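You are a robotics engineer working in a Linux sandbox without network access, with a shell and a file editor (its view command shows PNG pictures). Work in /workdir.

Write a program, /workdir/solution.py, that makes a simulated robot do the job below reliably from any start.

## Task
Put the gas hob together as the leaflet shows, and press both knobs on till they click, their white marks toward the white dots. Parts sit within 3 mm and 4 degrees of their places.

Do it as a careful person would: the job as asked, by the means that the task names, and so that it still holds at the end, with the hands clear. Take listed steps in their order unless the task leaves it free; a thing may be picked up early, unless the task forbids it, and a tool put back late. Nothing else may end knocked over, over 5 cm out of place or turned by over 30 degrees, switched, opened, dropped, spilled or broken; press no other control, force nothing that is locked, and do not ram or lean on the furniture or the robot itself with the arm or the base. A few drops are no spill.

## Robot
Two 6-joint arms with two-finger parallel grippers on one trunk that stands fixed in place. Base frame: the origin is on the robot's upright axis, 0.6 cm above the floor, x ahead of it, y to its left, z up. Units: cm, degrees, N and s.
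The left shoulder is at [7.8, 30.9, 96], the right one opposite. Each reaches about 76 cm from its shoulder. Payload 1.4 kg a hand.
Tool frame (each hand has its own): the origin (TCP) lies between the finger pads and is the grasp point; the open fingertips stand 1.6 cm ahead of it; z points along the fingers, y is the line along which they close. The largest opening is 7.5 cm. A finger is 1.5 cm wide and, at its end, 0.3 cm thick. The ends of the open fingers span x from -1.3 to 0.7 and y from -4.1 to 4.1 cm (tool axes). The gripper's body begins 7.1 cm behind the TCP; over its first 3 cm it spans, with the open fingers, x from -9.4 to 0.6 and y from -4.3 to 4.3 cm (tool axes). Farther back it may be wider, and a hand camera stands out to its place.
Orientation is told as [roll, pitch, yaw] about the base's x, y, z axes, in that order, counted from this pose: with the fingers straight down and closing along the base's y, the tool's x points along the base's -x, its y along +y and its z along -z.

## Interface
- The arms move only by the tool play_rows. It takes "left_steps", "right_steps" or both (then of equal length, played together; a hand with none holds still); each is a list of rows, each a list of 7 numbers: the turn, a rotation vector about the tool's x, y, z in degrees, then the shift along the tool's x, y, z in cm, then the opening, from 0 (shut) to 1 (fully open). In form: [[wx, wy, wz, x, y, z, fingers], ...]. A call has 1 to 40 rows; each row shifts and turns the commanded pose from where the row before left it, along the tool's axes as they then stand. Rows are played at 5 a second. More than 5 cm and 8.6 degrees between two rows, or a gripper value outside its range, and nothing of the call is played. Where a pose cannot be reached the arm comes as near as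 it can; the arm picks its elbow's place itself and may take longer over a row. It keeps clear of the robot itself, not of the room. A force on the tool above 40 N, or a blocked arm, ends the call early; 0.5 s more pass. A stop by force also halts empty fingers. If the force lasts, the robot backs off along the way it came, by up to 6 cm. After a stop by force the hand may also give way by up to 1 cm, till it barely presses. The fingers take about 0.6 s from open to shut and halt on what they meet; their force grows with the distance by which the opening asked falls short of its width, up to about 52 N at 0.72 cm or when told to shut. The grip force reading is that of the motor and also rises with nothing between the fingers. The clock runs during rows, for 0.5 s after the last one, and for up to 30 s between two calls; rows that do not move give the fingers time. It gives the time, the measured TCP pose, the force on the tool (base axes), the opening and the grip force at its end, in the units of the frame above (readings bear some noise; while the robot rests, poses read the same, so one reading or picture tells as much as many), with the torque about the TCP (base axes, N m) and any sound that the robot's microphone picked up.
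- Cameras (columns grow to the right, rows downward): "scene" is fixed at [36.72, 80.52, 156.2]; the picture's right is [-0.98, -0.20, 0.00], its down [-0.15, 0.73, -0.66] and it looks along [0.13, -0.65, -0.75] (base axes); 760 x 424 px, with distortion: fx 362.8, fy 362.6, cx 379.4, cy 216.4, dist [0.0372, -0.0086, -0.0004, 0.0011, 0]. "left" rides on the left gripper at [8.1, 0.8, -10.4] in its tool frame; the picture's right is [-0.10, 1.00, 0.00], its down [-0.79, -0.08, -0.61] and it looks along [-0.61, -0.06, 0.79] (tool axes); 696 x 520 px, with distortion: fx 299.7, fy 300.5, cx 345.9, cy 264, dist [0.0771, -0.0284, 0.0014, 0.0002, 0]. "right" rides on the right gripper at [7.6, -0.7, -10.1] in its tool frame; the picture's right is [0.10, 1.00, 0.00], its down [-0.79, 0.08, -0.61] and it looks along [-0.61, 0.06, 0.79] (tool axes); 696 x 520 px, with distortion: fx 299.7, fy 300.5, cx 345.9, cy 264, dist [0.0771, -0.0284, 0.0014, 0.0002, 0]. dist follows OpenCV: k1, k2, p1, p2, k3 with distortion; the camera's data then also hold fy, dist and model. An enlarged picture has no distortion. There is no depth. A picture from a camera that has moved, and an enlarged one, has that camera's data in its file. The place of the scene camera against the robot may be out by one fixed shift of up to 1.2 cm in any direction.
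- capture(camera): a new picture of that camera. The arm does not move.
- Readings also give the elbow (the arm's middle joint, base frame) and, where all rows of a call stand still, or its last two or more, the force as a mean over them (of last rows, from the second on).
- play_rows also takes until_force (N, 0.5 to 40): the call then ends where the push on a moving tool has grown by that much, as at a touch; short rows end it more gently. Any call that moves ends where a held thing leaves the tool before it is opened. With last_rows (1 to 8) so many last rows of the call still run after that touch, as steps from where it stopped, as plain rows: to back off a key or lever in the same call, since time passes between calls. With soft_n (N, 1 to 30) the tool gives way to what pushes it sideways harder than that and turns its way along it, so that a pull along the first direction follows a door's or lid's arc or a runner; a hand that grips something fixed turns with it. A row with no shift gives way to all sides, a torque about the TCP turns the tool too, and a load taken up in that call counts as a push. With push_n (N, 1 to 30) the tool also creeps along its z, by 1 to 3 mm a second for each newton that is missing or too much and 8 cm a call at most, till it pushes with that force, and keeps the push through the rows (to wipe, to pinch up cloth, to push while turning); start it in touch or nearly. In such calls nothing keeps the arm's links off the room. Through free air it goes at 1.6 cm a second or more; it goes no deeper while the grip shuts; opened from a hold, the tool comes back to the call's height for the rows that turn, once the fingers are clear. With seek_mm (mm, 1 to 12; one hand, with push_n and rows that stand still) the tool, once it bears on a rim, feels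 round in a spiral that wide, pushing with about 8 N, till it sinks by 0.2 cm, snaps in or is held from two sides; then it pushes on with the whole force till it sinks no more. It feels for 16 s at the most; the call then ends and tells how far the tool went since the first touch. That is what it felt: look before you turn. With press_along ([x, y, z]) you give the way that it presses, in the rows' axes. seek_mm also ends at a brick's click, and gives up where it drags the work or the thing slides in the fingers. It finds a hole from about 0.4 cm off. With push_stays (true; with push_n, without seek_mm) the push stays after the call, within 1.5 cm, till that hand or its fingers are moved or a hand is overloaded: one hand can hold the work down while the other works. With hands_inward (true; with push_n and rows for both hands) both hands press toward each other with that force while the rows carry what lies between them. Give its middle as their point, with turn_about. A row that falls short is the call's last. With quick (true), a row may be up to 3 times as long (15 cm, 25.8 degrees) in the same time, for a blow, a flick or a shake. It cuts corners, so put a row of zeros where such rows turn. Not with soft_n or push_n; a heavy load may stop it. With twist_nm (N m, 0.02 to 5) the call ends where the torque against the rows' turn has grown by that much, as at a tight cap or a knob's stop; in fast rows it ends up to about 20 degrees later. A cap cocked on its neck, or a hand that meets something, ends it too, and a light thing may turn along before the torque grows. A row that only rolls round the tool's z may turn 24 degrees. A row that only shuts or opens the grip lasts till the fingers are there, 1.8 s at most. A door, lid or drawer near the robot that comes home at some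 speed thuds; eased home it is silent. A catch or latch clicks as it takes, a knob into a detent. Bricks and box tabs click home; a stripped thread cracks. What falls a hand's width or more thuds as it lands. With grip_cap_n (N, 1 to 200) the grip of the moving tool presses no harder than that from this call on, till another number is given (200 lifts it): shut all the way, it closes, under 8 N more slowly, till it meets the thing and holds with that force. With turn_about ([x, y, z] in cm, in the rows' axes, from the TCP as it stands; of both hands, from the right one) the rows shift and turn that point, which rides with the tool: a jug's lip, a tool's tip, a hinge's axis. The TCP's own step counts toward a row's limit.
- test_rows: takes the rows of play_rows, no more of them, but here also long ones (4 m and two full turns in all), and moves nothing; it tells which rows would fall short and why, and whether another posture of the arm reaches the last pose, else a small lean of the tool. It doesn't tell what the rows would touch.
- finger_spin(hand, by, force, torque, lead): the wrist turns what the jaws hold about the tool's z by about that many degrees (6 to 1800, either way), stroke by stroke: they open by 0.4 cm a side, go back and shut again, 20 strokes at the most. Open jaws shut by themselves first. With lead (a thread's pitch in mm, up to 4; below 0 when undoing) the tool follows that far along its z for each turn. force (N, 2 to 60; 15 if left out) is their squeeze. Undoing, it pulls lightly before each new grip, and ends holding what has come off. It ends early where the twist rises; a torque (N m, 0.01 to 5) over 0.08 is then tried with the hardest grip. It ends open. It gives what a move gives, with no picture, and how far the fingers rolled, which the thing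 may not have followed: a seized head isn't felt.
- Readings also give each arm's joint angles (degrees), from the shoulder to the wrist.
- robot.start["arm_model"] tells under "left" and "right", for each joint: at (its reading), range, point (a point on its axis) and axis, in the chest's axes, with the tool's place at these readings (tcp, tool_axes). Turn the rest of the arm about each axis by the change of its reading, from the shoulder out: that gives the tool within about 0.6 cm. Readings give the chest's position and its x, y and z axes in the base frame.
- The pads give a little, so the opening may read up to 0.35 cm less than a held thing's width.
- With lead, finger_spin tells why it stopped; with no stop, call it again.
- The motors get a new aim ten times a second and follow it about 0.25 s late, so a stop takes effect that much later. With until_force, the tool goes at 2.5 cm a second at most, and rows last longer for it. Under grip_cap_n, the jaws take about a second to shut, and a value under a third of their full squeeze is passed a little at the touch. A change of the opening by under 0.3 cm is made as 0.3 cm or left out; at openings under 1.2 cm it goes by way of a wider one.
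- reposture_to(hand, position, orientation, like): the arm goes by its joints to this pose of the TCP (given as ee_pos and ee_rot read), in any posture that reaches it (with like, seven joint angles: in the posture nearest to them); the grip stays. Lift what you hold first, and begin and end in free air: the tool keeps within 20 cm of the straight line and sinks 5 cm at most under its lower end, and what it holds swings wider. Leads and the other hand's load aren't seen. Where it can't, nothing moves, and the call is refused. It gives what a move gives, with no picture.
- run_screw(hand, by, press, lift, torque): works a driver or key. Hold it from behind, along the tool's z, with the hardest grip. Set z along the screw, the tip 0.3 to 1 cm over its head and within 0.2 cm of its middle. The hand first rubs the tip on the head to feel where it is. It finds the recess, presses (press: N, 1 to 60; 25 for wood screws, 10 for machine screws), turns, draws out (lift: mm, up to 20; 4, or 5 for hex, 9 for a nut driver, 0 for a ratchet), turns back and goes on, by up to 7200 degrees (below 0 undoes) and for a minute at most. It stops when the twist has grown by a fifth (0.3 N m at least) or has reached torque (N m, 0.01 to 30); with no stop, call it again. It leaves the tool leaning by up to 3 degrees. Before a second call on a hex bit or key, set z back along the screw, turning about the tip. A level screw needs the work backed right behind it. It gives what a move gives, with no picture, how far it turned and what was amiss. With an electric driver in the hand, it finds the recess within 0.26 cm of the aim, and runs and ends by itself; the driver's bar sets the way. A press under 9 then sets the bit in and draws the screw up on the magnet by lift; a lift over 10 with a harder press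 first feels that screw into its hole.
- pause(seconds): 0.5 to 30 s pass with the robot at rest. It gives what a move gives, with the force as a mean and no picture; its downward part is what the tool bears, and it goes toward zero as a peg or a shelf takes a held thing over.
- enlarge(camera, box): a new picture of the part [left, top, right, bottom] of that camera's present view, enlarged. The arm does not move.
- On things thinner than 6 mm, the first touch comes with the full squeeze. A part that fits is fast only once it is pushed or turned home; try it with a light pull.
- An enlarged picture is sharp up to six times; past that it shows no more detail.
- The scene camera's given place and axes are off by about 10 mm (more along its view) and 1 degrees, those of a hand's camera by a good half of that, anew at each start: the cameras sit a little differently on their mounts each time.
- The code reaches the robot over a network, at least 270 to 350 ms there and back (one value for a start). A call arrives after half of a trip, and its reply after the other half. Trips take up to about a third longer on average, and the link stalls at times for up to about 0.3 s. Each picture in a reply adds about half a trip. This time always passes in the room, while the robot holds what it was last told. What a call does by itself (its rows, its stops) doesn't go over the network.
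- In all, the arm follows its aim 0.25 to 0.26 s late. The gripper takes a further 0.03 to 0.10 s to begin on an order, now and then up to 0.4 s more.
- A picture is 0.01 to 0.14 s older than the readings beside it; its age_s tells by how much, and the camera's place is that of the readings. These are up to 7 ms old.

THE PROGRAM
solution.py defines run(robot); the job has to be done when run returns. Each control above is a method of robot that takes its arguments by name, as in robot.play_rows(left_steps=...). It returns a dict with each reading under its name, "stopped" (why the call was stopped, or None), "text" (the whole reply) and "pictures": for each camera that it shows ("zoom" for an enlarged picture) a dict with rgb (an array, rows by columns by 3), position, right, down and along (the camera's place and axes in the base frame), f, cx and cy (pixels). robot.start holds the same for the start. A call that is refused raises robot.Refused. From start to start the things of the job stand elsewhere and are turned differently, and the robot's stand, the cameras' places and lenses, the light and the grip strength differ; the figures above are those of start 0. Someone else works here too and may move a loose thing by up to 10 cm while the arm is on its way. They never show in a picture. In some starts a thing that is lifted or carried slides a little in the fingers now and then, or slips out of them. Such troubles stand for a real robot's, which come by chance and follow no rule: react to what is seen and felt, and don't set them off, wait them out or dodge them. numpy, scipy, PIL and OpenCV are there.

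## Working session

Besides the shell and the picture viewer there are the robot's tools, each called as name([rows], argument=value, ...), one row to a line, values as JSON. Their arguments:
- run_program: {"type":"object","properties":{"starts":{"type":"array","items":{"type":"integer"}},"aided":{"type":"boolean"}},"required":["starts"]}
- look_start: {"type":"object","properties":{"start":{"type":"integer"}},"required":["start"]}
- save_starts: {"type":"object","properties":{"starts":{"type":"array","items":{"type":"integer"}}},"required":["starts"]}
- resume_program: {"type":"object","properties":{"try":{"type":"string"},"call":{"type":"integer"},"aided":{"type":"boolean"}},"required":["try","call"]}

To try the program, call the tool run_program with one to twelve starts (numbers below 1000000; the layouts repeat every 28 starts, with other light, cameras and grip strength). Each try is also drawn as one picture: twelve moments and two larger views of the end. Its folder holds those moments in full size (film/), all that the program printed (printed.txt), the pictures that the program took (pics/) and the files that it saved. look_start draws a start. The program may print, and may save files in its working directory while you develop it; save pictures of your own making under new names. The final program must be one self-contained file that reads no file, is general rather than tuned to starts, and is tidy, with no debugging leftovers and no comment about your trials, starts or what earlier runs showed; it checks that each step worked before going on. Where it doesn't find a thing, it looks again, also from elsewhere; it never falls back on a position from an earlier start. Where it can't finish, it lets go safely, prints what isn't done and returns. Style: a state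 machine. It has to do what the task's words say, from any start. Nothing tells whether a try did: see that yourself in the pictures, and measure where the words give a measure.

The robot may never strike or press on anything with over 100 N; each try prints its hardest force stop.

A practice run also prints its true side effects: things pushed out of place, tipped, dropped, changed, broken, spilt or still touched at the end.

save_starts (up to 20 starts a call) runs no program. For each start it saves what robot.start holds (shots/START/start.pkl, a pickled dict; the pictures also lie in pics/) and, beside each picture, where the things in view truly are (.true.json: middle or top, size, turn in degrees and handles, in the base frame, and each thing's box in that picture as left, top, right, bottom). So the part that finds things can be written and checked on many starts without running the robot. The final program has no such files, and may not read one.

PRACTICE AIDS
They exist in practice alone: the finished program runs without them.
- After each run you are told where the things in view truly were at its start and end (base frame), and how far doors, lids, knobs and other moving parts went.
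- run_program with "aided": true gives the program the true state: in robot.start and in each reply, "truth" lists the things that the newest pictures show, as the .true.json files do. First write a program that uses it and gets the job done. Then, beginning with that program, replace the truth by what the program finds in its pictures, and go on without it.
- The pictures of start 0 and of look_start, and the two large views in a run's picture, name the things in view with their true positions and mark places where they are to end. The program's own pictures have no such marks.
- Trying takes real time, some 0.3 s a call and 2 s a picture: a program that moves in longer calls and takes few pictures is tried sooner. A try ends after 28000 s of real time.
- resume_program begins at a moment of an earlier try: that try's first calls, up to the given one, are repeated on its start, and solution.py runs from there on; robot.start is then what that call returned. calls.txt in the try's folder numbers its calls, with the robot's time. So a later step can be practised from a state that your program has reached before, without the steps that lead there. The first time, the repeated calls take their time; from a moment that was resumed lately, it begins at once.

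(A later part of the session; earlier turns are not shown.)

```bash
cd /workdir && cat src/7_task.py
```

```text
# ---------------------------------------------------------------- the job

class State(Enum):
    FIND_HOB = auto()
    CALIBRATE = auto()
    SURVEY = auto()
    CHOOSE = auto()
    SEARCH = auto()
    LOCATE = auto()
    PLAN = auto()
    PICK = auto()
    CARRY = auto()
    SEAT = auto()
    PRESS = auto()
    INSPECT = auto()
    SET_DOWN = auto()
    RECOVER = auto()
    FINISH = auto()
    DONE = auto()


class Assembly:
    """The state machine; each state is the method of its name and returns the next state."""

    MAX_TRIES = 4
    MAX_TROUBLES = 30
    # poses of the left hand as x, y, z, yaw and lean; the right hand's are their mirror images
    REST = (27, 33, 100, 0, 10)
    OVERVIEWS = [(30, 12, 108, -15, 12), (32, 20, 112, -30, 5), (30, 5, 112, 0, 22)]
    # the same, counted from the hob
    CALIBRATION_VIEWS = [(-4, 8, 17, -30, 0), (0, 12, 12, 25, 10), (2, 8, 10, -25, 35), (-2, 6, 12, -75, 10),
                         (-9, 6, 8, -30, 0)]
    LEAFLET_VIEW = (-2, 12, 22, -15, 50)
    SURVEY_VIEWS = [(8, 34, 14, 0, 20), (-10, 34, 17, 0, 0)]
    SEARCH_VIEWS = [(-8, 12, 20, -10, 0), (6, 14, 17, -10, 15), (-2, 42, 12, 20, 5), (-16, 30, 10, -30, 0),
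                    (-16, 8, 14, -40, 0)]

    def __init__(self, robot):
        self.robot = robot
        self.arms = [Arm(robot, side) for side in ("left", "right")]
        self.uncalibrated = list(self.arms)
        self.steps = leaflet_steps()
        self.world = World([step.shape for step in self.steps])
        self.hob = self.world.hob
        self.calibration = Calibration(self.hob, self.arms)
        self.planner = Planner(self.world)
        self.step = self.part = self.grasp = self.origin = None
        self.holding = self.only_turning = False

    def run(self):
        state, troubles = State.FIND_HOB, 0
        while state is not State.DONE:
            try:
                state = getattr(self, state.name.lower())()
            except (Trouble, self.robot.Refused) as trouble:
                print(f"{state.name}: {trouble}")
                troubles += 1
                if state is State.FINISH:
                    break
                state = State.RECOVER if troubles < self.MAX_TROUBLES else State.FINISH
        undone = [step.name for step in self.steps if step.seated is None]
        print("Not done: " + ", ".join(undone) if undone else "The hob is assembled.")

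    # states

    def find_hob(self):
        self.use(self.uncalibrated[-1] if self.uncalibrated else self.arm)
        for view in self.OVERVIEWS:
            self.travel(self.mirrored(view))
            if self.arm in self.uncalibrated and not calibrate_mount(self.arm):
                continue
            fit = find_hob(self.arm.view(), self.hob.shape)
            if fit:
                self.calibration.anchor(self.arm, fit, afresh=len(self.uncalibrated) != 1)
                self.hob.sure = True
                return State.CALIBRATE if self.arm in self.uncalibrated else State.CHOOSE
        print("The hob was not found.")
        return State.FINISH

    def calibrate(self):
        sightings = 0
        for view in self.CALIBRATION_VIEWS:
            self.travel(self.hob.pose @ self.mirrored(view))
            sightings += self.look()[1]
        if sightings < 3:
            raise Trouble("the hob is not where it seemed to be")
        self.uncalibrated.remove(self.arm)
        return State.FIND_HOB if self.uncalibrated else State.SURVEY

    def survey(self):
        for arm in self.arms:
            self.use(arm)
            if not self.world.leaflet.sure:
                self.travel(self.hob.pose @ self.mirrored(self.LEAFLET_VIEW))
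                self.world.find_leaflet(self.look()[0])
            for view in self.SURVEY_VIEWS:
                self.scan_from(view)
        return State.CHOOSE

    def choose(self):
        if not self.hob.sure:
            return State.FIND_HOB
        self.step = next((step for step in self.steps if step.seated is None), None)
        if self.step is None or self.step.tries == self.MAX_TRIES:
            return State.FINISH
        self.step.tries += 1
        parts = [part for part in self.world.loose if part.shape is self.step.shape]
        self.part = min(parts, key=lambda part: 50 if part.pose is None else np.linalg.norm(part.place - self.home()))
        return State.SEARCH if self.part.pose is None else State.LOCATE

    def search(self):
        arms = sorted(self.arms, key=lambda arm: -arm.sign * self.step.home[1])
        for arm, view in itertools.product(arms, self.SURVEY_VIEWS + self.SEARCH_VIEWS):
            self.use(arm)
            self.scan_from(view)
            if self.part.sure:
                return State.CHOOSE
        print(f"The {self.step.name} was not found.")
        return State.FINISH

    def locate(self):
        part = self.part
        for swing in (0, 40, -40):
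            self.face(part, swing)
            self.world.scan(self.look()[0], part.place, 18)
            if part.sure and self.close_look(1.5, 0.2):
                return State.PLAN
        return State.SEARCH

    def plan(self):
        part = self.part
        self.grasp = self.planner.grasp(self.arms, part, self.homes())
        self.only_turning = self.grasp is None and part.shape.period == 360
        if self.only_turning:
            crosswise = [level(part.place, self.arm.bearing(part.place) + yaw) for yaw in (-85, 85)]
            self.grasp = self.planner.grasp([self.arm], part, np.array(crosswise))
        if self.grasp is None:
            raise Trouble(f"no way to grasp the {self.step.name}")
        return State.PICK

    def pick(self):
        part, grasp, arm = self.part, self.grasp, self.grasp.arm
        planned = part.place
        self.use(arm)
        self.travel(withdrawn(part.pose @ grasp.hold, 4.5))
        self.world.scan(self.look()[0], planned, 14)
        if np.linalg.norm(part.place - planned) > 2:
            raise Trouble(f"the {self.step.name} has been moved")
        self.planner.mishaps.append(part.pose @ grasp.hold)  # till it is seen to have worked
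        arm.set_opening(grasp.opening)
        for distance, doubt in ((1.8, 0.5), (0.0, 0.2)):
            if not self.close_look(0.7, doubt):
                raise Trouble(f"the {self.step.name} is not under the hand")
            arm.move(withdrawn(part.pose @ grasp.hold, distance + 0.15), speed=4)
            arm.nudge(withdrawn(part.pose @ grasp.hold, distance), FINGERTIP, (2, 2, 0.15, 0.08 + distance / 4))
        if not self.close_look(0.5, 0.12):
            raise Trouble(f"the {self.step.name} is not between the fingers")
        if arm.nudge(part.pose @ grasp.hold, FINGERTIP, (1.5, 2, 0.13, 0.07)) > 2 + self.step.tries:
            raise Trouble(f"the fingers do not get to the {self.step.name}")
        self.origin = level(part.place, yaw_of(grasp.target if self.only_turning else part.pose))
        grasp.hold = inverse(part.pose) @ arm.tool
        self.holding = True
        arm.shut()
        self.check_grip()
        arm.load = part.shape.weight
        arm.move(raised(arm.tool, 2.0), speed=4)
        self.check_hold(3, 0.2)
        self.planner.mishaps.pop()
        return State.SET_DOWN if self.only_turning else State.CARRY

    def carry(self):
        self.aim_at(self.homes())
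        self.travel(self.over_home(self.step.depth + 2.5))
        self.sight_hob()
        self.check_hold(2, 0.15)
        return State.SEAT

    def seat(self):
        step, arm = self.step, self.arm
        arm.heard = ""
        for aside in [(0, 0), (0, 0), (0.15, 0), (-0.08, 0.13), (-0.08, -0.13)]:
            arm.move(self.over_home(step.depth + 0.6), speed=4)
            self.sight_hob()
            self.check_hold(1, 0.08)
            foot = inverse(self.grasp.hold)[:3, 3]
            arm.nudge(self.over_home(step.depth + 0.25, aside), foot, (1.0, 1.0, 0.07, 0.15))
            for height in np.arange(step.depth - 0.3, step.rest + 0.1, -0.65):
                arm.nudge(self.over_home(height, aside), foot, (1.5, 1.2, 0.1, 0.1), tries=4)
            centring = (apply(self.hob.pose, step.home) - self.home())[:2]
            arm.nudge(self.over_home(step.rest, centring), foot, (1.5, 1.2, 0.08, 0.1), tries=4)
            if self.height_over_home() < step.rest + 0.25:
                return State.PRESS if step.shape.clicks else State.INSPECT
        raise Trouble(f"the {step.name} does not go down into its place")

    def press(self):
        arm, unloaded = self.arm, self.arm.joints
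        for force in (10, 15, 20, 24, 28, HARDEST_PUSH):
            arm.push_down(arm.joints, (force - 4, force, force, force))
            if arm.clicked:
                break
        arm.push_down(unloaded, (8, 4, 3))
        if not arm.clicked:
            raise Trouble(f"the {self.step.name} has not clicked")
        return State.INSPECT

    def inspect(self):
        step, part = self.step, self.part
        self.let_go()
        for swing in (0, 40):
            self.face(part, swing, [self.arm])
            self.sight_hob()
            if self.close_look(1.5, 0.15):
                found = inverse(self.hob.pose) @ part.pose
                askew = abs(wrapped(yaw_of(found), part.shape.period)) if part.shape.period else 0
                offset = found[:3, 3] - step.home
                if max(np.hypot(*offset[:2]), abs(offset[2])) < 0.2 + 0.05 * step.tries and max(tilt_of(found), askew) < 3:
                    step.seated = level((*found[:2, 3], step.home[2]), yaw_of(found))
                    self.world.loose.remove(part)
                    self.hob.shape = assembly_shape([(done.shape, done.seated) for done in self.steps
                                                     if done.seated is not None])
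                    return State.CHOOSE
        raise Trouble(f"the {step.name} does not sit right")

    def set_down(self):
        try:
            self.aim_at(self.origin[None])
        except Trouble:
            self.aim_at(np.array([self.hob.pose @ level(spot, yaw) for spot in SPARE_SPOTS for yaw in range(0, 360, 15)]))
        arm, goal = self.arm, self.grasp.target @ self.grasp.hold
        self.travel(raised(goal, 1.8))
        arm.move(raised(goal, 0.2), speed=4)
        arm.push_down(arm.joints, (2, 4, 4, 1))
        self.let_go()
        return State.CHOOSE

    def recover(self):
        if self.holding and self.gripping():
            return State.SET_DOWN
        self.let_go()
        return State.FIND_HOB if self.uncalibrated else State.CHOOSE

    def finish(self):
        if self.holding:
            self.set_down()
        self.travel(self.mirrored(self.REST))
        return State.DONE

    # moving

    def mirrored(self, view):
        x, y, z, yaw, lean = view
        return pose((x, y * self.arm.sign, z), attitude(yaw * self.arm.sign, lean))

    def use(self, arm):
        """Change over to an arm, once the other one is out of its way."""
        if arm is not self.arm:
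            self.travel(self.mirrored(self.REST))
            self.arm = arm

    def travel(self, goal):
        if self.hob.pose is None:
            self.arm.move(goal)
        elif self.holding:
            self.arm.follow(self.planner.route(self.arm, goal, self.part, self.grasp.hold), speed=9)
            self.check_grip()
        else:
            self.arm.follow(self.planner.route(self.arm, goal))

    def face(self, part, swing, arms=None):
        arm, goal = self.planner.viewpoint(arms or self.arms, part, 8 + 0.8 * part.shape.radius, swing)
        self.use(arm)
        self.travel(goal)

    def home(self):
        """Where the present step's part belongs."""
        holder = self.step.holder
        return apply(self.hob.pose, (*holder.seated[:2, 3], self.step.home[2]) if holder else self.step.home)

    def homes(self):
        """The poses in which it fits there."""
        yaws = yaw_of(self.hob.pose) + np.arange(0, 360, self.step.shape.period or 15)
        return np.array([level(self.home(), yaw) for yaw in yaws])

    def aim_at(self, targets):
        """Choose where to put the part down, given how it now sits in the fingers."""
        grasp = self.planner.put(replace(self.grasp, cost=0), self.part, targets)
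        if grasp.cost >= BLOCKED:
            raise Trouble(f"the {self.step.name} cannot be put down as it is held")
        self.grasp = grasp

    def over_home(self, height, aside=(0, 0)):
        """The tool pose that holds the part at a height over its place."""
        return level(self.home() + (*aside, height), yaw_of(self.grasp.target)) @ self.grasp.hold

    def height_over_home(self):
        self.follow_hand()
        return self.part.place[2] - self.home()[2]

    def let_go(self):
        arm = self.arm
        if self.holding:
            self.follow_hand()
            self.holding, arm.load = False, 0.0
            arm.set_opening(self.grasp.opening)
        arm.move(withdrawn(arm.tool, 3.5), speed=5)
        arm.set_opening(FULL_OPENING)

    # looking and feeling

    def follow_hand(self):
        if self.holding:
            self.part.pose = self.arm.tool @ inverse(self.grasp.hold)

    def look(self):
        """A wide picture, and whether the hob showed in it to correct the arm's pose."""
        self.follow_hand()
        picture = self.arm.view()
        return picture, self.calibration.sight(self.arm, picture, self.world.blockers(self.hob))

    def sight_hob(self):
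        self.hob.sure = self.look()[1]
        if not self.hob.sure:
            raise Trouble("the hob is not where it was")

    def scan_from(self, view):
        self.travel(self.hob.pose @ self.mirrored(view))
        picture = self.look()[0]
        self.world.scan(picture, picture.on_plane(picture.size * [[0.5, 0.35]], self.world.table)[0], 30)

    def close_look(self, tilt, shift):
        """Refit the present part in an enlarged picture; tells whether it is there."""
        picture = self.arm.view(apply(self.part.pose, self.part.shape.hull))
        return self.world.refit(picture, self.part, tilt, shift)

    def gripping(self):
        return max(self.grasp.grip.width - 0.6, 0.03) < self.arm.opening < self.grasp.width + 0.5

    def check_grip(self):
        if not self.gripping():
            raise Trouble(f"the fingers do not hold the {self.step.name}")

    def check_hold(self, tilt, shift):
        """See how the part sits in the fingers."""
        self.check_grip()
        self.follow_hand()
        picture = self.arm.view(apply(self.part.pose, self.part.shape.hull))
        if not self.world.refit_held(picture, self.part, self.arm.tool, tilt, shift):
            raise Trouble(f"the {self.step.name} is not seen in the fingers")
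        self.grasp.hold = inverse(self.part.pose) @ self.arm.tool


def run(robot):
    Assembly(robot).run()
```

```bash
cd /workdir && cat src/3_vision.py src/5_world.py
```

```text
# ---------------------------------------------------------------- pictures

@dataclass
class Fit:
    pose: np.ndarray
    score: float
    covariance: np.ndarray
    samples: int


class Picture:
    """An undistorted picture with its camera's pose and its edges, sorted by direction."""

    DIRECTIONS = 12

    def __init__(self, shot):
        self.focal = np.array([shot["f"], shot.get("fy", shot["f"])], float)
        self.centre = np.array([shot["cx"], shot["cy"]], float)
        axes = np.column_stack([shot["right"], shot["down"], shot["along"]])
        self.camera = pose(shot["position"], Rotation.from_matrix(axes).as_matrix())
        self.rgb = np.ascontiguousarray(shot["rgb"], np.uint8)
        self.size = np.array(self.rgb.shape[1::-1])
        self.usable = np.ones(self.rgb.shape[:2], np.uint8)
        if shot.get("dist") is not None:
            self._undistort(np.array(shot["dist"], float))
        self.usable = cv2.erode(self.usable, np.ones((9, 9)), borderValue=0)
        self._find_edges()

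    def _undistort(self, distortion):
        matrix = np.array([[self.focal[0], 0, self.centre[0]], [0, self.focal[1], self.centre[1]], [0, 0, 1]])
        maps = cv2.initUndistortRectifyMap(matrix, distortion, None, matrix, self.size.tolist(), cv2.CV_32F)
        self.rgb = cv2.remap(self.rgb, *maps, cv2.INTER_CUBIC, borderMode=cv2.BORDER_REPLICATE)
        self.usable = cv2.remap(self.usable, *maps, cv2.INTER_NEAREST)

    def _find_edges(self):
        smooth = cv2.GaussianBlur(20 * np.sqrt(self.rgb.astype(np.float32) + 20), (0, 0), 1.1)
        dx, dy = cv2.Sobel(smooth, -1, 1, 0) / 8, cv2.Sobel(smooth, -1, 0, 1) / 8
        xx, xy, yy = (dx * dx).sum(2), (dx * dy).sum(2), (dy * dy).sum(2)
        angle = 0.5 * np.arctan2(2 * xy, xx - yy)
        slope = np.sqrt((xx + yy + np.hypot(xx - yy, 2 * xy)) / 2)
        row, column = np.indices(slope.shape, np.float32)
        cos, sin = np.cos(angle), np.sin(angle)
        ahead = cv2.remap(slope, column + cos, row + sin, cv2.INTER_CUBIC)
        behind = cv2.remap(slope, column - cos, row - sin, cv2.INTER_CUBIC)
        grain = max(np.percentile(slope[self.usable > 0], 30), 0.2)
        crest = (slope >= ahead) & (slope > behind) & (slope > 2.6 * grain) & (self.usable > 0)
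        shift = 0.5 * (behind - ahead)[crest] / ((behind - 2 * slope + ahead)[crest] - 1e-9)
        self.normals = np.c_[cos[crest], sin[crest]]
        self.edges = np.c_[column[crest], row[crest]] + shift[:, None] * self.normals
        self.slopes = slope[crest]
        self.weights = np.minimum(self.slopes / (6 * grain), 1)
        numbers = np.cumsum(crest).reshape(crest.shape) - 1
        self.nearest = np.zeros((self.DIRECTIONS,) + crest.shape, np.int32)
        for index in range(self.DIRECTIONS):
            chosen = crest & (np.abs(np.sin(angle - index * np.pi / self.DIRECTIONS)) < 0.29)
            if chosen.any():
                _, labels = cv2.distanceTransformWithLabels((~chosen).astype(np.uint8), cv2.DIST_L2, 3,
                                                            labelType=cv2.DIST_LABEL_PIXEL)
                self.nearest[index] = numbers[chosen][labels - 1]

    def project(self, points):
        local = apply(inverse(self.camera), points)
        return local[..., :2] / np.maximum(local[..., 2:], 1e-3) * self.focal + self.centre

    def on_plane(self, pixels, height):
        """Where the pixels' rays meet a level plane; far away for rays that miss it."""
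        rays = np.c_[(pixels - self.centre) / self.focal, np.ones(len(pixels))] @ self.camera[:3, :3].T
        return self.camera[:3, 3] + rays * ((height - self.camera[2, 3]) / np.minimum(rays[:, 2:], -1e-3))

    def index(self, pixels):
        whole = np.clip(np.rint(pixels), 0, self.size - 1).astype(int)
        return whole[..., 1], whole[..., 0]

    def blank(self, corners):
        """Leave out what lies behind a convex body."""
        outline = cv2.convexHull(np.clip(self.project(corners), -9000, 9000).astype(np.int32))
        cv2.fillConvexPoly(self.usable, outline, 0)
        cv2.polylines(self.usable, [outline], True, 0, int(self.focal[0] / 100) + 3)

    def shows(self, points, others):
        """Which points are in view and not hidden by other things."""
        seen = self.usable[self.index(self.project(points))] > 0
        for thing in others:
            seen[seen] = ~thing.body.hides(points[seen], self.camera[:3, 3], 0.1)
        return seen

    def colour(self, points, others=()):
        """The median colour at those of the points that are in view."""
        pixels = self.project(points[self.shows(points, others)])
        return np.median(self.rgb[self.index(pixels)], axis=0) + 1.0 if len(pixels) else None

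    def clutter(self, points):
        """How strong the edges inside an outline are, for that outline's length."""
        outline = cv2.convexHull(np.clip(self.project(points), -9000, 9000).astype(np.int32))
        inside = cv2.fillConvexPoly(np.zeros_like(self.usable), outline, 1) * self.usable
        return (inside[self.index(self.edges)] * self.slopes ** 2).sum() / (cv2.arcLength(outline, True) + 1)

    def spots(self, cue, height, middle, reach, yaws=(0.0,), count=4):
        """The level poses within reach of the middle at which most of a flat cue's edges show."""
        cell, bins = (0.25 if len(yaws) == 1 else 0.5), 8
        rim = int(np.linalg.norm(cue[:, :2], axis=1).max() / cell) + 2
        inner = 2 * int(reach / cell)
        corner = middle[:2] - (inner / 2 + rim) * cell
        plane = height + cue[:, 2].mean()
        points = self.on_plane(self.edges, plane)
        ways = self.on_plane(self.edges + self.normals[:, ::-1] * [-1, 1], plane) - points
        cells = np.rint((points[:, :2] - corner) / cell).astype(int)
        inside = ((cells >= 0) & (cells < inner + 2 * rim)).all(1)
        heading = np.floor(np.arctan2(ways[inside, 1], ways[inside, 0]) * bins / np.pi).astype(int)
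        maps = np.zeros((bins,) + (inner + 2 * rim,) * 2, np.float32)
        for neighbour in (0, 1):
            np.maximum.at(maps, ((heading + neighbour) % bins, *cells[inside].T), self.weights[inside])
        maps = [np.maximum(layer, 0.8 * cv2.dilate(layer, np.ones((3, 3)))) for layer in maps]
        votes = np.zeros((len(yaws), inner, inner), np.float32)
        for layer, yaw in zip(votes, yaws):
            for x, y, _, dx, dy, _ in placed(cue[::len(cue) // 90 + 1], level((0, 0, 0), yaw)):
                row, column = rim + round(x / cell), rim + round(y / cell)
                layer += maps[round(np.arctan2(dy, dx) * bins / np.pi) % bins][row:row + inner, column:column + inner]
        best = cv2.GaussianBlur(votes.max(0), (0, 0), 0.7)
        peaks = np.argwhere((best == cv2.dilate(best, np.ones((11, 11)))) & (best > 0))
        peaks = peaks[np.argsort(-best[tuple(peaks.T)])[:count]]
        return [level([*(corner + (peak + rim) * cell), height], yaws[votes[:, peak[0], peak[1]].argmax()])
                for peak in peaks]

    def outline(self, shape, frame, others, limit=450):
        """The shape's visible edge samples, evenly spaced in the picture."""
        points, body, eye = apply(frame, shape.edges[:, :3]), Group(shape.solids, frame), self.camera[:3, 3]
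        hidden, rounded = body.hides(points, eye, -0.04), points[:shape.rounded]
        hidden[:shape.rounded] |= body.hides(rounded, 2 * rounded - eye, -0.11)
        edges = shape.edges[~hidden][self.shows(points[~hidden], others)]
        ends = self.project(apply(frame, [edges[:, :3], edges[:, :3] + edges[:, 3:]]))
        run = np.cumsum(np.r_[0, np.linalg.norm(ends[1] - ends[0], axis=1)])
        return edges[np.diff(run // max(3.0, run[-1] / limit)) > 0]

    def fit(self, shape, guess, doubt, others=(), pivot=None, starts=60):
        """Fit a shape's edges near a guessed pose; doubt is the covariance of its twist about the pivot."""
        pivot = guess[:3, 3] if pivot is None else pivot
        root = np.linalg.cholesky(doubt)
        random = np.random.default_rng(0)
        best, scatter, result = np.zeros(6), np.eye(6), Fit(guess, 0.0, doubt, 0)
        for reach in (12, 4, 3):
            edges = self.outline(shape, result.pose, others)
            if len(edges) < 12 or len(self.edges) < 12:
                return Fit(guess, 0.0, doubt, 0)
            trials = best + random.normal(size=(starts, 6)) @ scatter.T * np.linspace(0, 1.8, starts)[:, None]
            best, score, left = self._descend(edges, guess, pivot, root, trials, reach)
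            result = Fit(twisted(guess, root @ best, pivot), score, root @ left @ root.T, len(edges))
            scatter = np.linalg.cholesky(inverse(inverse(left) / 300 + np.eye(6)))
            starts = min(starts, 40)
        return result

    def _descend(self, edges, guess, pivot, root, trials, reach):
        """Pull many trial twists onto the nearest picture edges and return the best."""
        axes = self.camera[:3, :3]
        arms, ways = apply(guess, edges[:, :3]) - pivot, edges[:, 3:] @ guess[:3, :3].T
        for width in np.r_[np.geomspace(reach, 1.0, 8), 1.0, 1.0]:
            twists = trials @ root.T
            rotations = turn(twists[:, :3]).transpose(0, 2, 1)
            lever = arms @ rotations
            local = (lever + (pivot + twists[:, 3:] - self.camera[:3, 3])[:, None]) @ axes
            way = ways @ (rotations @ axes)
            depth = np.maximum(local[..., 2:], 1.0)
            flat = local[..., :2] / depth
            along = unit(way[..., :2] - flat * way[..., 2:])
            normal = along[..., ::-1] * [-1, 1]
            direction = np.rint(np.arctan2(normal[..., 1], normal[..., 0]) * self.DIRECTIONS / np.pi).astype(int)
            pixels = flat * self.focal + self.centre
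            found = self.nearest[(direction % self.DIRECTIONS,) + self.index(pixels)]
            gap = self.edges[found] - pixels
            miss = (gap * normal).sum(2)
            slide = np.maximum(np.abs((gap * along).sum(2)) - 1, 0)
            closeness = 1 / (1 + (miss ** 2 + slide ** 2) / width ** 2)
            support = self.weights[found] * closeness
            pull = normal * self.focal
            pull = np.concatenate([pull, -(pull * flat).sum(2, keepdims=True)], 2) / depth @ axes.T
            jacobian = np.concatenate([np.radians(np.cross(lever, pull)), pull], 2) @ root
            weighted = jacobian * (0.3 * support * closeness / width ** 2)[..., None]
            stiffness = weighted.transpose(0, 2, 1) @ jacobian + np.eye(6)
            order = np.argsort((trials ** 2).sum(1) - support.sum(1))
            order = order[:max(8, len(order) // 2)] if width < 2.2 else order
            step = np.linalg.solve(stiffness, ((weighted * miss[..., None]).sum(1) - trials)[..., None])
            trials = (trials + step[..., 0])[order]
        return trials[0], support[order[0]].mean(), inverse(stiffness[order[0]])


# ---------------------------------------------------------------- what is where

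ROBOT_BODY = Group([Block((-20, -43, 62), (17, 43, 84.8)), Block((-20, -22, 0), (13, 22, 84)),
                    Tube(-1, 4.5, 84, 108, (7.8, 30.9)), Tube(-1, 4.5, 84, 108, (7.8, -30.9))], np.eye(4))


@dataclass(eq=False)
class Thing:
    shape: Shape
    pose: np.ndarray = None
    sure: bool = False  # whether the last look at its place showed it there

    @property
    def body(self):
        return Group(self.shape.solids, self.pose)

    @property
    def place(self):
        return self.pose[:3, 3]


class Calibration:
    """A Kalman filter over the hob's place and both arms' errors, fed by pictures of the hob."""

    HOB_SPREAD = np.array([5.0, 5.0, 5.0, 10.0])

    def __init__(self, hob, arms):
        self.hob, self.arms = hob, arms
        self.state = np.zeros(4 + len(arms) * len(Arm.ERROR_SPREAD))
        self.spread = np.r_[self.HOB_SPREAD, np.tile(Arm.ERROR_SPREAD, len(arms))]
        self.doubt = np.diag(self.spread ** 2)
        self.slots = dict(zip(arms, np.arange(4, len(self.state)).reshape(len(arms), -1)))
        self.postures = {arm: arm.joints for arm in arms}

    def _hob_in_tool(self, state, arm):
        return inverse(arm.true_chain(arm.joints, state[self.slots[arm]])[0]) @ level(state[:3], state[3])

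    def _publish(self):
        self.hob.pose = level(self.state[:3], self.state[3])
        for arm in self.arms:
            arm.errors = self.state[self.slots[arm]]

    def _fade(self, arm):
        """What was learnt about one posture says the less the farther the arm has moved since."""
        kept = np.ones(len(self.state))
        kept[self.slots[arm][-6:]] = 0.95 * np.exp(-np.abs(arm.joints - self.postures[arm]).max() / 40)
        self.state = self.state * kept
        self.doubt = self.doubt * np.outer(kept, kept) + np.diag((1 - kept ** 2) * self.spread ** 2)
        self.postures[arm] = arm.joints
        self._publish()

    def _effect(self, arm):
        """How the hob seems to twist about the tool as each entry of the state changes."""
        tool = arm.tool
        return np.column_stack([
            twist_between(self.hob.pose, tool @ self._hob_in_tool(self.state + 0.01 * step, arm), tool[:3, 3]) / 0.01
            for step in np.eye(len(self.state))])

    def anchor(self, arm, fit, afresh):
        """Take in a fit that had no guess to go by; afresh, the hob's former place is forgotten."""
        if afresh:
            self.state[:4] = *fit.pose[:3, 3], yaw_of(fit.pose)
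            self.doubt[:4], self.doubt[:, :4] = 0, 0
            self.doubt[:4, :4] = np.diag(self.HOB_SPREAD ** 2)
        self._fade(arm)
        self._absorb(arm, fit)

    def _absorb(self, arm, fit):
        effect = self._effect(arm)
        expected = effect @ self.doubt @ effect.T
        gain = self.doubt @ effect.T @ inverse(expected)
        seen = inverse(arm.tool) @ fit.pose
        for _ in range(2):
            self.state = self.state + gain @ twist_between(self.hob.pose, arm.tool @ seen, arm.tool[:3, 3])
            self._publish()
        self.doubt = self.doubt + gain @ (fit.covariance - expected) @ gain.T

    def sight(self, arm, picture, others=()):
        """Fit the hob in a picture just taken; on success correct the arm's and the picture's pose."""
        self._fade(arm)
        effect = self._effect(arm)
        picture.camera = arm.tool @ arm.mount
        for slack, starts, surplus in ((1, 100, 0.13), (4, 400, 0)):
            fit = picture.fit(self.hob.shape, self.hob.pose, slack * effect @ self.doubt @ effect.T, others,
                              arm.tool[:3, 3], starts)
            if fit.score >= self.hob.shape.enough + surplus and fit.samples >= 60:
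                self._absorb(arm, fit)
                picture.camera = arm.tool @ arm.mount
                return True
        return False


def calibrate_mount(arm):
    """Find where the camera sits on the hand from the outline of the open fingers."""
    shape, tool = finger_outline(arm.opening), arm.tool
    tips = apply(tool, FINGERTIP)
    for around, doubt in ((None, spread(0.25, 0.25, 0.5, 0.5)),
                          (apply(tool, [(0, -5, 2.5), (0, 5, -3)]), spread(0.15, 0.15, 0.1, 0.1))):
        fit = arm.look(around).fit(shape, tool, doubt, pivot=tips, starts=300)
        if fit.score < 0.5:
            return False
        arm.mount = inverse(fit.pose) @ tool @ arm.mount
    return True


def find_hob(picture, shape):
    """The hob, fitted to the largest red area in a picture; None if that is no hob."""
    red, green, blue = cv2.GaussianBlur(picture.rgb, (0, 0), 1.5).astype(float).transpose(2, 0, 1)
    mask = (red > 1.35 * green + 5) & (blue > green - 0.2 * (red - green)) & (red > 1.2 * blue) & (picture.usable > 0)
    mask = cv2.morphologyEx(mask.astype(np.uint8), cv2.MORPH_CLOSE, np.ones((9, 9)))
    areas = cv2.findContours(mask, cv2.RETR_EXTERNAL, cv2.CHAIN_APPROX_NONE)[0]
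    if not areas:
        return None
    eye = picture.camera[:3, 3]
    border = picture.on_plane(max(areas, key=cv2.contourArea)[:, 0], eye[2] - 1) - eye
    middle, sides, angle = cv2.minAreaRect(border[:, :2].astype(np.float32))
    yaw = angle + 90 * (sides[0] > sides[1])
    fits = [picture.fit(shape, level(eye + depth * np.r_[middle, -1], yaw + flip), spread(3, 4, 2, 2), starts=400)
            for depth in (27, 44) / (np.sort(sides) + 1e-3) for flip in (0, 180)]
    best = max(fits, key=lambda fit: fit.score * (fit.samples > 150))
    return best if best.score > shape.enough + 0.04 and best.samples > 150 else None


def finish_matches(picture, finish, frame, if_hidden):
    """Whether a fitted thing's surface looks as it should."""
    if finish is None:
        return True
    patch = apply(frame, finish.patch[:, :3])
    colour = picture.colour(patch)
    darker = colour if finish.darker is None else picture.colour(apply(frame, finish.darker[:, :3]))
    if colour is None or darker is None:
        return if_hidden
    if colour.sum() < finish.contrast * darker.sum() or finish.plain and picture.clutter(patch) > 130:
        return False
    red, green, blue = colour
    return blue < 0.5 * red if finish.brass else blue > 0.42 * red and green > 0.62 * red


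class World:
    """The hob, the loose parts, and the trays and the leaflet that stand in the way."""

    SIGHT_RANGE = 48.0

    def __init__(self, shapes):
        self.hob = Thing(hob_shape(), sure=True)
        self.leaflet = Thing(leaflet_shape())
        self.trays = [Thing(tray_shape()), Thing(tray_shape())]
        self.loose = sorted((Thing(shape) for shape in shapes), key=lambda part: -len(part.shape.edges))

    @property
    def table(self):
        return self.hob.place[2] - HOB_HEIGHT

    def things(self, *without):
        return [thing for thing in [self.hob, self.leaflet] + self.trays + self.loose
                if thing.pose is not None and thing not in without]

    def blockers(self, *without):
        """The things that may hide others."""
        return [thing for thing in self.things(*self.trays, *without) if thing.sure]

    def distance(self, points, *without):
        """How far each point is from the nearest thing."""
        gaps = np.minimum(points[..., 2] - self.table, ROBOT_BODY.distance(points))
        for thing in self.things(*without):
            near = np.linalg.norm(points[..., :2] - thing.place[:2], axis=-1) < thing.shape.radius + 7
            gaps[near] = np.minimum(gaps[near], thing.body.distance(points[near]))
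        return gaps

    def refit(self, picture, thing, tilt, shift):
        """Fit a thing near its known pose; tells whether it is there."""
        yaw = 50 * shift / thing.shape.radius if thing.shape.period else 0
        fit = picture.fit(thing.shape, thing.pose, spread(tilt, yaw, shift, shift), self.blockers(thing))
        thing.sure = fit.score >= thing.shape.enough
        if thing.sure:
            thing.pose = fit.pose
        return thing.sure

    def refit_held(self, picture, part, tool, tilt, shift):
        """As refit, for a part that may have slid, swung or squared itself between the fingers."""
        shape, others, pinch = part.shape, self.blockers(part), apply(tool, PINCH_POINT)
        best = picture.fit(shape, part.pose, spread(tilt, 50 * shift / shape.radius, shift, shift), others, pinch)
        if best.score < shape.enough + 0.2:
            closing, axis = tool[:3, 1], part.pose[:3, 2]
            squaring = np.degrees(np.arcsin(closing @ axis)) * unit(np.cross(closing, axis))
            shares = np.linspace(0, 1, 1 + round(np.linalg.norm(squaring) / 11))
            for share, swing in itertools.product(shares, (0, -11, 11, -22, 22, -33, 33)):
                guess = twisted(part.pose, np.r_[share * squaring, 0, 0, 0], pinch)
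                guess = twisted(guess, np.r_[swing * closing, 0, 0, 0], pinch)
                fit = picture.fit(shape, guess, spread(4, 4, 0.35, 0.35), others, pinch)
                if fit.score > best.score + 0.03 and fit.samples > 0.6 * best.samples:
                    best = fit
        part.sure = best.score >= shape.enough
        if part.sure:
            part.pose = best.pose
        return part.sure

    def scan(self, picture, middle, reach):
        """Check the things that a picture should show, then seek the missing ones around a point."""
        known = self.things(self.hob, self.leaflet)
        shown = {thing: thing.place for thing in known if self._in_view(picture, thing, thing.pose, 0.15)}
        for thing in shown:
            found = self.refit(picture, thing, 0.7, 0.3)
            thing.sure = found and finish_matches(picture, thing.shape.finish, thing.pose, True)
        shifts = [thing.place - before for thing, before in shown.items()
                  if thing.sure and np.linalg.norm(thing.place - before) < 1.2]
        # A shift that they share is the arm's error here, so it holds for their unseen neighbours too.
        for thing in known:
            if shifts and thing not in shown and np.linalg.norm(thing.place - middle) < 25:
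                thing.pose = pose(np.mean(shifts, axis=0)) @ thing.pose
        for thing in self.loose + self.trays:
            if not thing.sure:
                self._seek(picture, thing, middle, reach)

    def find_leaflet(self, picture):
        shape = self.leaflet.shape
        guesses = [self.hob.pose @ level((x, y, -HOB_HEIGHT)) for x in (21, 25, 29) for y in (-6, 0, 6)]
        fits = [picture.fit(shape, guess, spread(0.7, 6, 2, 0.3), [self.hob], starts=150) for guess in guesses]
        best = max(fits, key=lambda fit: fit.score * (fit.samples > 150))
        if best.score >= shape.enough:
            self.leaflet.pose, self.leaflet.sure = best.pose, True

    def _in_view(self, picture, thing, frame, share_of_tray):
        share = picture.shows(apply(frame, thing.shape.cue[:, :3]), self.blockers(thing)).mean()
        near = np.linalg.norm(frame[:3, 3] - picture.camera[:3, 3]) < self.SIGHT_RANGE
        return near and share > (share_of_tray if thing in self.trays else 0.65)

    def _seek(self, picture, thing, middle, reach):
        shape, others = thing.shape, self.blockers(thing)
        if thing in self.trays:
            spots = picture.spots(shape.cue, self.table, middle, reach, np.arange(0.0, 180, 2), 2)
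            guesses = [spot for spot in spots
                       if all(np.linalg.norm(tray.place - spot[:3, 3]) > 26 for tray in self.trays if tray.sure)]
        else:
            guesses = [spot @ level((0, 0, 0), yaw) for height in (self.table + TRAY_FLOOR / 2, self.hob.place[2])
                       for spot in picture.spots(shape.cue, height, middle, reach)
                       if self._has_room(thing, spot[:3, 3]) for yaw in np.arange(0, shape.period or 1, 30)]
        doubt = spread(0.7, 10 * bool(shape.period), 0.3, 0.3)
        fits = [picture.fit(shape, guess, doubt, others, starts=30) for guess in guesses
                if self._in_view(picture, thing, guess, 0.45)]
        fits = [fit for fit in fits
                if fit.score >= shape.enough + 0.05 and finish_matches(picture, shape.finish, fit.pose, False)]
        if fits:
            thing.pose, thing.sure = max(fits, key=lambda fit: fit.score).pose, True

    def _has_room(self, part, place):
        """Whether a part could lie there: on the table or on the hob, and not inside something else."""
        local = apply(inverse(self.hob.pose), place)
        if (np.abs(local[:2]) < HOB_CORNER).all() != (local[2] > -HOB_HEIGHT / 2):
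            return False
        taken = [other.place for other in self.loose if other.sure and other is not part]
        taken += [apply(self.hob.pose, (*seat, 0)) for seat in SEATS.values()]
        return all(np.linalg.norm(other[:2] - place[:2]) > 3.2 for other in taken)
```

```bash
cd /workdir && cat src/6_plan.py; cat dev/hook.py; cat dev/mk.sh dev/s.sh dev/l.sh dev/resume.py dev/v.py dev/ed.py
```

```text
# ---------------------------------------------------------------- planning

LEANS = (0, 8, 15, -8, 22, -16, 28, -24, 33, 38, 42, 46)
BLOCKED = 1000.0


def hand_points(opening):
    """Points that outline the hand in the tool frame, and the room that each needs around it."""
    rows = [(8.3, y, -10.9, 2.6) for y in (-0.75, 0.75)] + [(4, 0, -9.5, 2.5)]
    rows += [(-4.4, 0, z, 4.5) for z in (-13, -18, -24)]
    rows += [(x, y, -7.5, 1.6) for x in np.linspace(-9, 0, 5) for y in np.linspace(-4, 4, 5)]
    heights, backs, thicknesses = np.array(FINGER_SECTIONS[::-1]).T
    for z in (1.6, 1.3, 1.0, 0.6, 0.1, -0.6, -1.4, -2.3, -3.4, -4.7):
        back, thickness = np.interp(z, heights, backs), np.interp(z, heights, thicknesses)
        rows += [(x, side * (opening / 2 + y), z, 0.16 - 0.1 * z)
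                 for x in np.linspace(back, 0.62, 5) for y in (0, thickness) for side in (1, -1)]
    return np.array(rows)[:, :3], np.array(rows)[:, 3]


def withdrawn(tools, distance):
    """The tool drawn back between the fingers' faces, as steeply as they allow."""
    closing = tools[..., :3, 1]
    return pose(distance * unit(UP - closing * closing[..., 2:])) @ tools


@dataclass
class Grasp:
    arm: Arm
    grip: Grip
    hold: np.ndarray  # the tool's pose in the part's frame
    width: float
    cost: float
    target: np.ndarray = None  # the part's pose where it is to be put down

    @property
    def opening(self):
        return min(self.width + 2 * self.grip.gap, FULL_OPENING)


def grasp_styles(arm, shape):
    """The ways to hold a part, each with its grip point on the part's x axis."""
    for grip in shape.grips:
        tilts = [(lean, 0) for lean in LEANS] + list(itertools.product(LEANS[:3], grip.rolls))
        for (lean, roll), way in itertools.product(tilts, (1, -1)):
            axes = attitude(90 * way - 90 * (not grip.radial), lean, (roll + grip.slant) * way)
            tips = (np.array([(0.6, 0, 1.6), (-0.45, 0, 1.6)]) - PINCH_POINT) @ axes.T
            width = grip.width * np.cos(np.radians(roll)) + 0.8 * np.sin(np.radians(roll))
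            deeper = width / 2 * np.tan(np.radians(roll)) * UP  # till the upper fingertip is that low
            hold = pose((grip.radius, 0, grip.lowest - tips[:, 2].min()) + axes @ (deeper - PINCH_POINT), axes)
            cost = grip.cost + ((lean - 15) / 10) ** 2 + (4 + roll / 10) * (roll > 0)
            if width < FULL_OPENING - 1:
                yield Grasp(arm, grip, hold, width, cost)


class Planner:
    """Chooses grasps, viewpoints and ways that the arms reach without touching anything."""

    def __init__(self, world):
        self.world = world
        self.mishaps = []  # tool poses at which taking a part failed

    def clearance(self, tools, opening, part=None, hold=None):
        """The hand's least room to spare at each pose; the part is no obstacle, and with a hold it rides along."""
        points, room = hand_points(opening)
        if hold is not None:
            carried = apply(inverse(hold), part.shape.hull)
            points, room = np.vstack([points, carried]), np.r_[room, np.zeros(len(carried))]
        return (self.world.distance(apply_each(tools, points), part) - room).min(1)

    @staticmethod
    def strain(arm, tools):
        """A cost for each pose that grows toward the ends of the joints' ranges."""
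        joints, shortfall = arm.solve(tools)
        spare = np.minimum(joints - arm.limits[:, 0], arm.limits[:, 1] - joints)
        return (BLOCKED * (shortfall > 0.05) + (np.maximum(15 - spare, 0) ** 2).sum(1) / 50
                + (np.maximum(65 - joints[:, 2], 0) / 15) ** 2
                + (joints[:, 5] / 80) ** 2 + ((joints[:, 4] - 90) / 50) ** 2 + (joints[:, 0] / 50) ** 2)

    def _costs(self, grasp, tools, part):
        costs = self.strain(grasp.arm, tools)
        reached = costs < BLOCKED
        for distance, opened, wanted in ((0, 0, 0.25), (0, 0.5, 0.25), (0, 1, 0.35), (1, 1, 0.5), (2.5, 1, 0.6)):
            opening = grasp.width + opened * (grasp.opening - grasp.width)
            room = self.clearance(withdrawn(tools[reached], distance), opening, part)
            costs[reached] += 8 * np.maximum(wanted - room, 0) + 30 * np.maximum(0.1 - room, 0) + BLOCKED * (room < -0.2)
        for mishap in self.mishaps:
            apart = np.linalg.norm((tools - mishap)[:, :3] / [0.7, 0.7, 0.7, 3], axis=(1, 2))
            costs += 6 * np.exp(-apart ** 2)
        return costs + self.crowding(tools)

    @staticmethod
    def crowding(tools):
        """A cost for poses near the robot's own body, where the arm may refuse to go."""
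        points, room = hand_points(0)
        return 3 * np.maximum(1.5 - (ROBOT_BODY.distance(apply_each(tools, points)) - room).min(1), 0)

    def put(self, grasp, part, targets):
        """The grasp with the best of the poses at which to put its part down, and with the cost of that added."""
        arm, tools = grasp.arm, raised(targets, 0.3) @ grasp.hold
        costs = self._costs(grasp, tools, part)
        if part.shape.clicks:
            costs += self.crowding(arm.chain(arm.pushing(arm.solve(tools)[0], HARDEST_PUSH))[0])
        return replace(grasp, cost=grasp.cost + costs.min(), target=targets[costs.argmin()])

    def grasp(self, arms, part, targets):
        """The best grasp for taking a part to one of the target poses; None if there is none."""
        best, least = None, BLOCKED
        styles = [style for arm in arms for style in grasp_styles(arm, part.shape)]
        for style in sorted(styles, key=lambda style: style.cost):
            if style.cost >= least:
                break
            holds = np.array([level((0, 0, 0), bearing) for bearing in style.grip.bearings]) @ style.hold
            taking = self._costs(style, part.pose @ holds, part)
            if style.cost + taking.min() >= least:
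                continue
            grasp = self.put(replace(style, hold=holds[taking.argmin()], cost=style.cost + taking.min()), part, targets)
            if grasp.cost < least:
                best, least = grasp, grasp.cost
        return best

    def viewpoint(self, arms, part, distance, swing=0.0):
        """An arm and a tool pose from which its camera sees a part well, swung aside by about that angle."""
        options = np.array(list(itertools.product(range(-80, 81, 20), (-10, 5, 15, 25, 35, 45), (0, 3, 7))), float)
        cue = apply(part.pose, part.shape.cue[::8, :3])
        choices = []
        for arm in arms:
            axes = attitude(arm.bearing(part.place) + options[:, 0], options[:, 1])
            tools = pose(cue.mean(0) - axes[:, :, 2] * (distance + options[:, 2:]), axes)
            costs = self.strain(arm, tools) + (((options - (swing, 8, 0)) / (20, 15, 5)) ** 2).sum(1)
            costs += 20 * np.maximum(2.5 - self.clearance(tools, FULL_OPENING), 0)
            for index in np.argsort(costs)[:10]:
                eye = (tools[index] @ arm.mount)[:3, 3]
                hidden = np.any([thing.body.hides(cue, eye, 0) for thing in self.world.blockers(part)], axis=0)
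                choices.append((costs[index] + 20 * hidden.mean(), arm, tools[index]))
        return min(choices, key=lambda choice: choice[0])[1:]

    def route(self, arm, goal, part=None, hold=None):
        """Legs up, across and down to a goal, at the lowest height at which the way across is clear."""
        start, end = arm.tool, arm.solve(goal)[0]
        for height in min(start[2, 3], goal[2, 3]) + np.arange(0, 30, 1.0):
            first = arm.solve(raised(start, max(height - start[2, 3], 0)), arm.joints)[0]
            last = arm.solve(raised(goal, max(height - goal[2, 3], 0)), end)[0]
            across = arm.line(first, last)
            if self.clearance(arm.true_chain(across)[0], arm.opening, part, hold).min() > 1.6:
                legs = [arm.line(arm.joints, first), across, arm.line(last, end)]
                return [leg for leg in legs if leg is across or np.ptp(leg, axis=0).max() > 0.3]
        raise Trouble("no clear way for the arm")




# ---- development hooks
import pickle, time, sys
np.set_printoptions(precision=2, suppress=True, linewidth=200)
LOG=[]; SHOTS=[]; _out=open('log.txt','w'); say=print
def print(*a): say(*a,file=_out,flush=True)
_pi=Picture.__init__
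def _init(s,shot):
    _pi(s,shot); s.no=len(SHOTS); d=dict(shot); d['rgb']=cv2.imencode('.png',np.asarray(shot['rgb']))[1]; SHOTS.append(d)
Picture.__init__=_init
_pf=Picture.fit
def _fit(s,shape,guess,doubt,others=(),pivot=None,starts=60):
    t=time.process_time(); r=_pf(s,shape,guess,doubt,others,pivot,starts)
    pv=guess[:3,3] if pivot is None else pivot
    nm=getattr(shape,'name','?')
    print(f'   fit#{len(LOG)} p{s.no} {nm} {sys._getframe(1).f_code.co_name}<{sys._getframe(2).f_code.co_name}<{sys._getframe(3).f_code.co_name} sc {r.score:.2f} n {r.samples} d {twist_between(guess,r.pose,pv)} {time.process_time()-t:.1f}s')
    e=s.outline(shape,r.pose,others)
    LOG.append(dict(no=s.no,name=nm,camera=s.camera.copy(),guess=guess.copy(),doubt=doubt,pivot=pivot,others=[(getattr(o.shape,'name','?'),o.pose.copy()) for o in others],pose=r.pose,score=r.score,usable=cv2.imencode('.png',s.usable)[1],px=s.project(apply(r.pose,e[:,:3])),by='<'.join(sys._getframe(k).f_code.co_name for k in(2,3,4,5)),starts=starts))
    return r
Picture.fit=_fit
_nu=Arm.nudge; _pu=Arm._pulse; PULSES=[]
def _pulse(s,steps):
    b=s.joints; br=s.breakaway.copy(); _pu(s,steps); PULSES.append((steps,s.joints-b,br,s.load,b))
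def _nudge(s,goal,point,tolerance,tries=8):
    n=len(PULSES); a=twist_between(s.tool,goal,apply(s.tool,point)); r=_nu(s,goal,point,tolerance,tries)
    print(f'   nudge {len(PULSES)-n} {a} -> {twist_between(s.tool,goal,apply(s.tool,point))} {r:.1f} F{s.force} t{s.reply["clock"]}')
    return r
Arm.nudge=_nudge; Arm._pulse=_pulse
EXTRA={}
def _wrap(name):
    f=getattr(Assembly,name)
    def g(s):
        print(f'== {name} {s.arm.side} {s.step.name if s.step else ""} t{s.arm.reply["clock"]} real{time.time()-T0:.0f}'); r=f(s)
        if name=='plan':
            e=Rotation.from_matrix(s.grasp.hold[:3,:3]@np.diag([-1,1,-1.])).as_euler('xyz',degrees=True); print('   grasp',s.grasp.arm.side,s.grasp.grip.radius,e,round(s.grasp.cost,1),s.only_turning,'part',s.part.place,round(tilt_of(s.part.pose),1))
        if name=='inspect':
            f_=inverse(s.hob.pose)@s.part.pose; print('   SEATED',s.step.name,f_[:3,3]-s.step.home,round(tilt_of(f_),1),round(wrapped(yaw_of(f_),s.part.shape.period or 1e-6),1))
        return r
    setattr(Assembly,name,g)
for _s in State:
    if _s is not State.DONE: _wrap(_s.name.lower())
T0=time.time()
_so=Arm.set_opening; _pd=Arm.push_down; _hh=Assembly.height_over_home; _rd=Arm._read
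def _set(s,o): _so(s,o); print(f'   open {o:.1f} -> {s.opening}')
def _push(s,q,F): a=s.tool; _pd(s,q,F); print('   push',max(F),twist_between(a,s.tool,a[:3,3]),s.force)
def _h(s): r=_hh(s); print('   height',s.part.place-s.home(),'open',s.arm.opening); return r
KEYS=set()
_sd=Arm.send
def _send(s,c,**o):
    _sd(s,c,**o)
    if o: print('   shut',o,s.opening,s.reply[s.side+'_grip_force'])
Arm.send=_send
def _read(s,r):
    _rd(s,r)
    for k in r:
        if 'sound' in k or 'hear' in k: print('   SOUND',k,r[k])
    if set(r)-KEYS: print('   keys',set(r)-KEYS); KEYS.update(r)
    if any(w in r.get('text','').lower() for w in('click','thud','sound')): print('   TEXT',r['text'][-200:].replace('\n',' | '))
Arm.set_opening=_set; Arm.push_down=_push; Assembly.height_over_home=_h; Arm._read=_read
_run=run
def run(robot):
    try: _run(robot)
    except Exception:
        import traceback; print('CRASH',traceback.format_exc()); say('CRASHED, see log.txt')
    finally: pickle.dump(dict(log=LOG,shots=SHOTS,pulses=PULSES,extra=EXTRA),open('log.pkl','wb'))
# ---- snapshots for resuming
class _Count:
    def __init__(s,r): s._r=r; s.n=0; s.start=r.start; s.Refused=r.Refused
    def __getattr__(s,k):
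        f=getattr(s._r,k)
        def g(**a): s.n+=1; return f(**a)
        return g
RESUME=None
_ai=Assembly.__init__; _ch=Assembly.choose; _fh=Assembly.find_hob
def _ainit(s,robot):
    r=_Count(robot)
    if RESUME: r.start={**RESUME['start'],**{k:v for k,v in robot.start.items() if k not in('pictures','arm_model','chest position','chest axes')}}; r.n=RESUME['n']
    _ai(s,r); s._all=[s.world.leaflet]+s.world.trays+s.world.loose
    EXTRA['start']=dict(r.start,pictures={k:dict(v,rgb=np.zeros_like(v['rgb'])) for k,v in r.start['pictures'].items()})
def _choose(s):
    c=s.calibration; print('   call',s.robot.n)
    EXTRA[s.robot.n]=dict(n=s.robot.n,state=c.state.copy(),doubt=c.doubt.copy(),arms=[(a.mount.copy(),a.breakaway.copy(),c.postures[a]) for a in s.arms],arm=s.arms.index(s.arm),
        things=[(t.pose,t.sure,t in s.world.loose) for t in s._all],seated=[x.seated for x in s.steps])
    return _ch(s)
def _find(s):
    global RESUME
    R=RESUME
    if not R: return _fh(s)
    RESUME=None; c=s.calibration; c.state,c.doubt=R['state'],R['doubt']; c._publish(); s.uncalibrated=[]; s.arm=s.arms[R['arm']]
    for a,(m,b,p) in zip(s.arms,R['arms']): a.mount,a.breakaway,c.postures[a]=m,b,p
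    for t,(p,u,l) in zip(s._all,R['things']):
        t.pose,t.sure=p,u
        if not l and t in s.world.loose: s.world.loose.remove(t)
    for x,p in zip(s.steps,R['seated']): x.seated=p
    d=[(x.shape,x.seated) for x in s.steps if x.seated is not None]
    if d: s.hob.shape=assembly_shape(d)
    s.steps=s.steps[:len(d)+R['more']]
    return State.CHOOSE
Assembly.__init__=_ainit; Assembly.choose=_choose; Assembly.find_hob=_find
#!/bin/bash
cd /workdir; cat src/[1-9]*.py "$@" > solution.py; python3 -c "import ast;ast.parse(open('solution.py').read())"
#!/bin/bash
for d in /workdir/runs/$1*; do echo "## $d $(grep '^==' $d/log.txt | tail -1 | grep -o 'real.*')"; grep -n -E "${2:-^[A-Z]|TEXT|SOUND}" $d/log.txt | cut -c1-${3:-170}; done
#!/bin/bash
sed -n "$2,$3p" /workdir/runs/$1/log.txt | sed -e 's/  */ /g' -e 's/<[a-z_<>]*//' -e 's/\[ /[/g' -e 's/ [0-9.]*s$//' -e 's/ (.* burner)//' | cut -c1-${4:-160}
# resume.py run call steps [extra files] : builds solution.py that goes on from that call for so many steps
import sys,pickle,zlib,base64,os
E=pickle.load(open(f'/workdir/runs/{sys.argv[1]}/log.pkl','rb'))['extra']; R=dict(E[int(sys.argv[2])],start=E['start'],more=int(sys.argv[3]))
open('/tmp/res.py','w').write(f"import zlib,base64\nRESUME=pickle.loads(zlib.decompress(base64.b64decode({base64.b64encode(zlib.compress(pickle.dumps(R)))!r})))\n")
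os.system('/workdir/dev/mk.sh dev/hook.py /tmp/res.py '+' '.join(sys.argv[4:]))
# view fits: v.py run scale cols id id ...
exec(open('/workdir/dev/L.py').read())
L=load(sys.argv[1]); ims=[]
for k in map(int,sys.argv[4:]):
    f=L['log'][k]; p=pic(L,f['no']); ims.append(label(dots(cv2.resize(p.rgb,(696,520)),f['px']*696/p.size[0],r=1),f"{k} {f['name']} {f['score']:.2f}"))
mont(ims,int(sys.argv[3]),'a',float(sys.argv[2]))
def ed(p,*pairs):
    p='/workdir/'+p; s=open(p).read()
    for a,b in zip(pairs[::2],pairs[1::2]):
        assert s.count(a)==1,(p,s.count(a),a); s=s.replace(a,b)
    open(p,'w').write(s)
def between(p,a,b,new):
    p='/workdir/'+p; s=open(p).read(); i=s.index(a); j=s.index(b,i+1); open(p,'w').write(s[:i]+new+s[j:])
```

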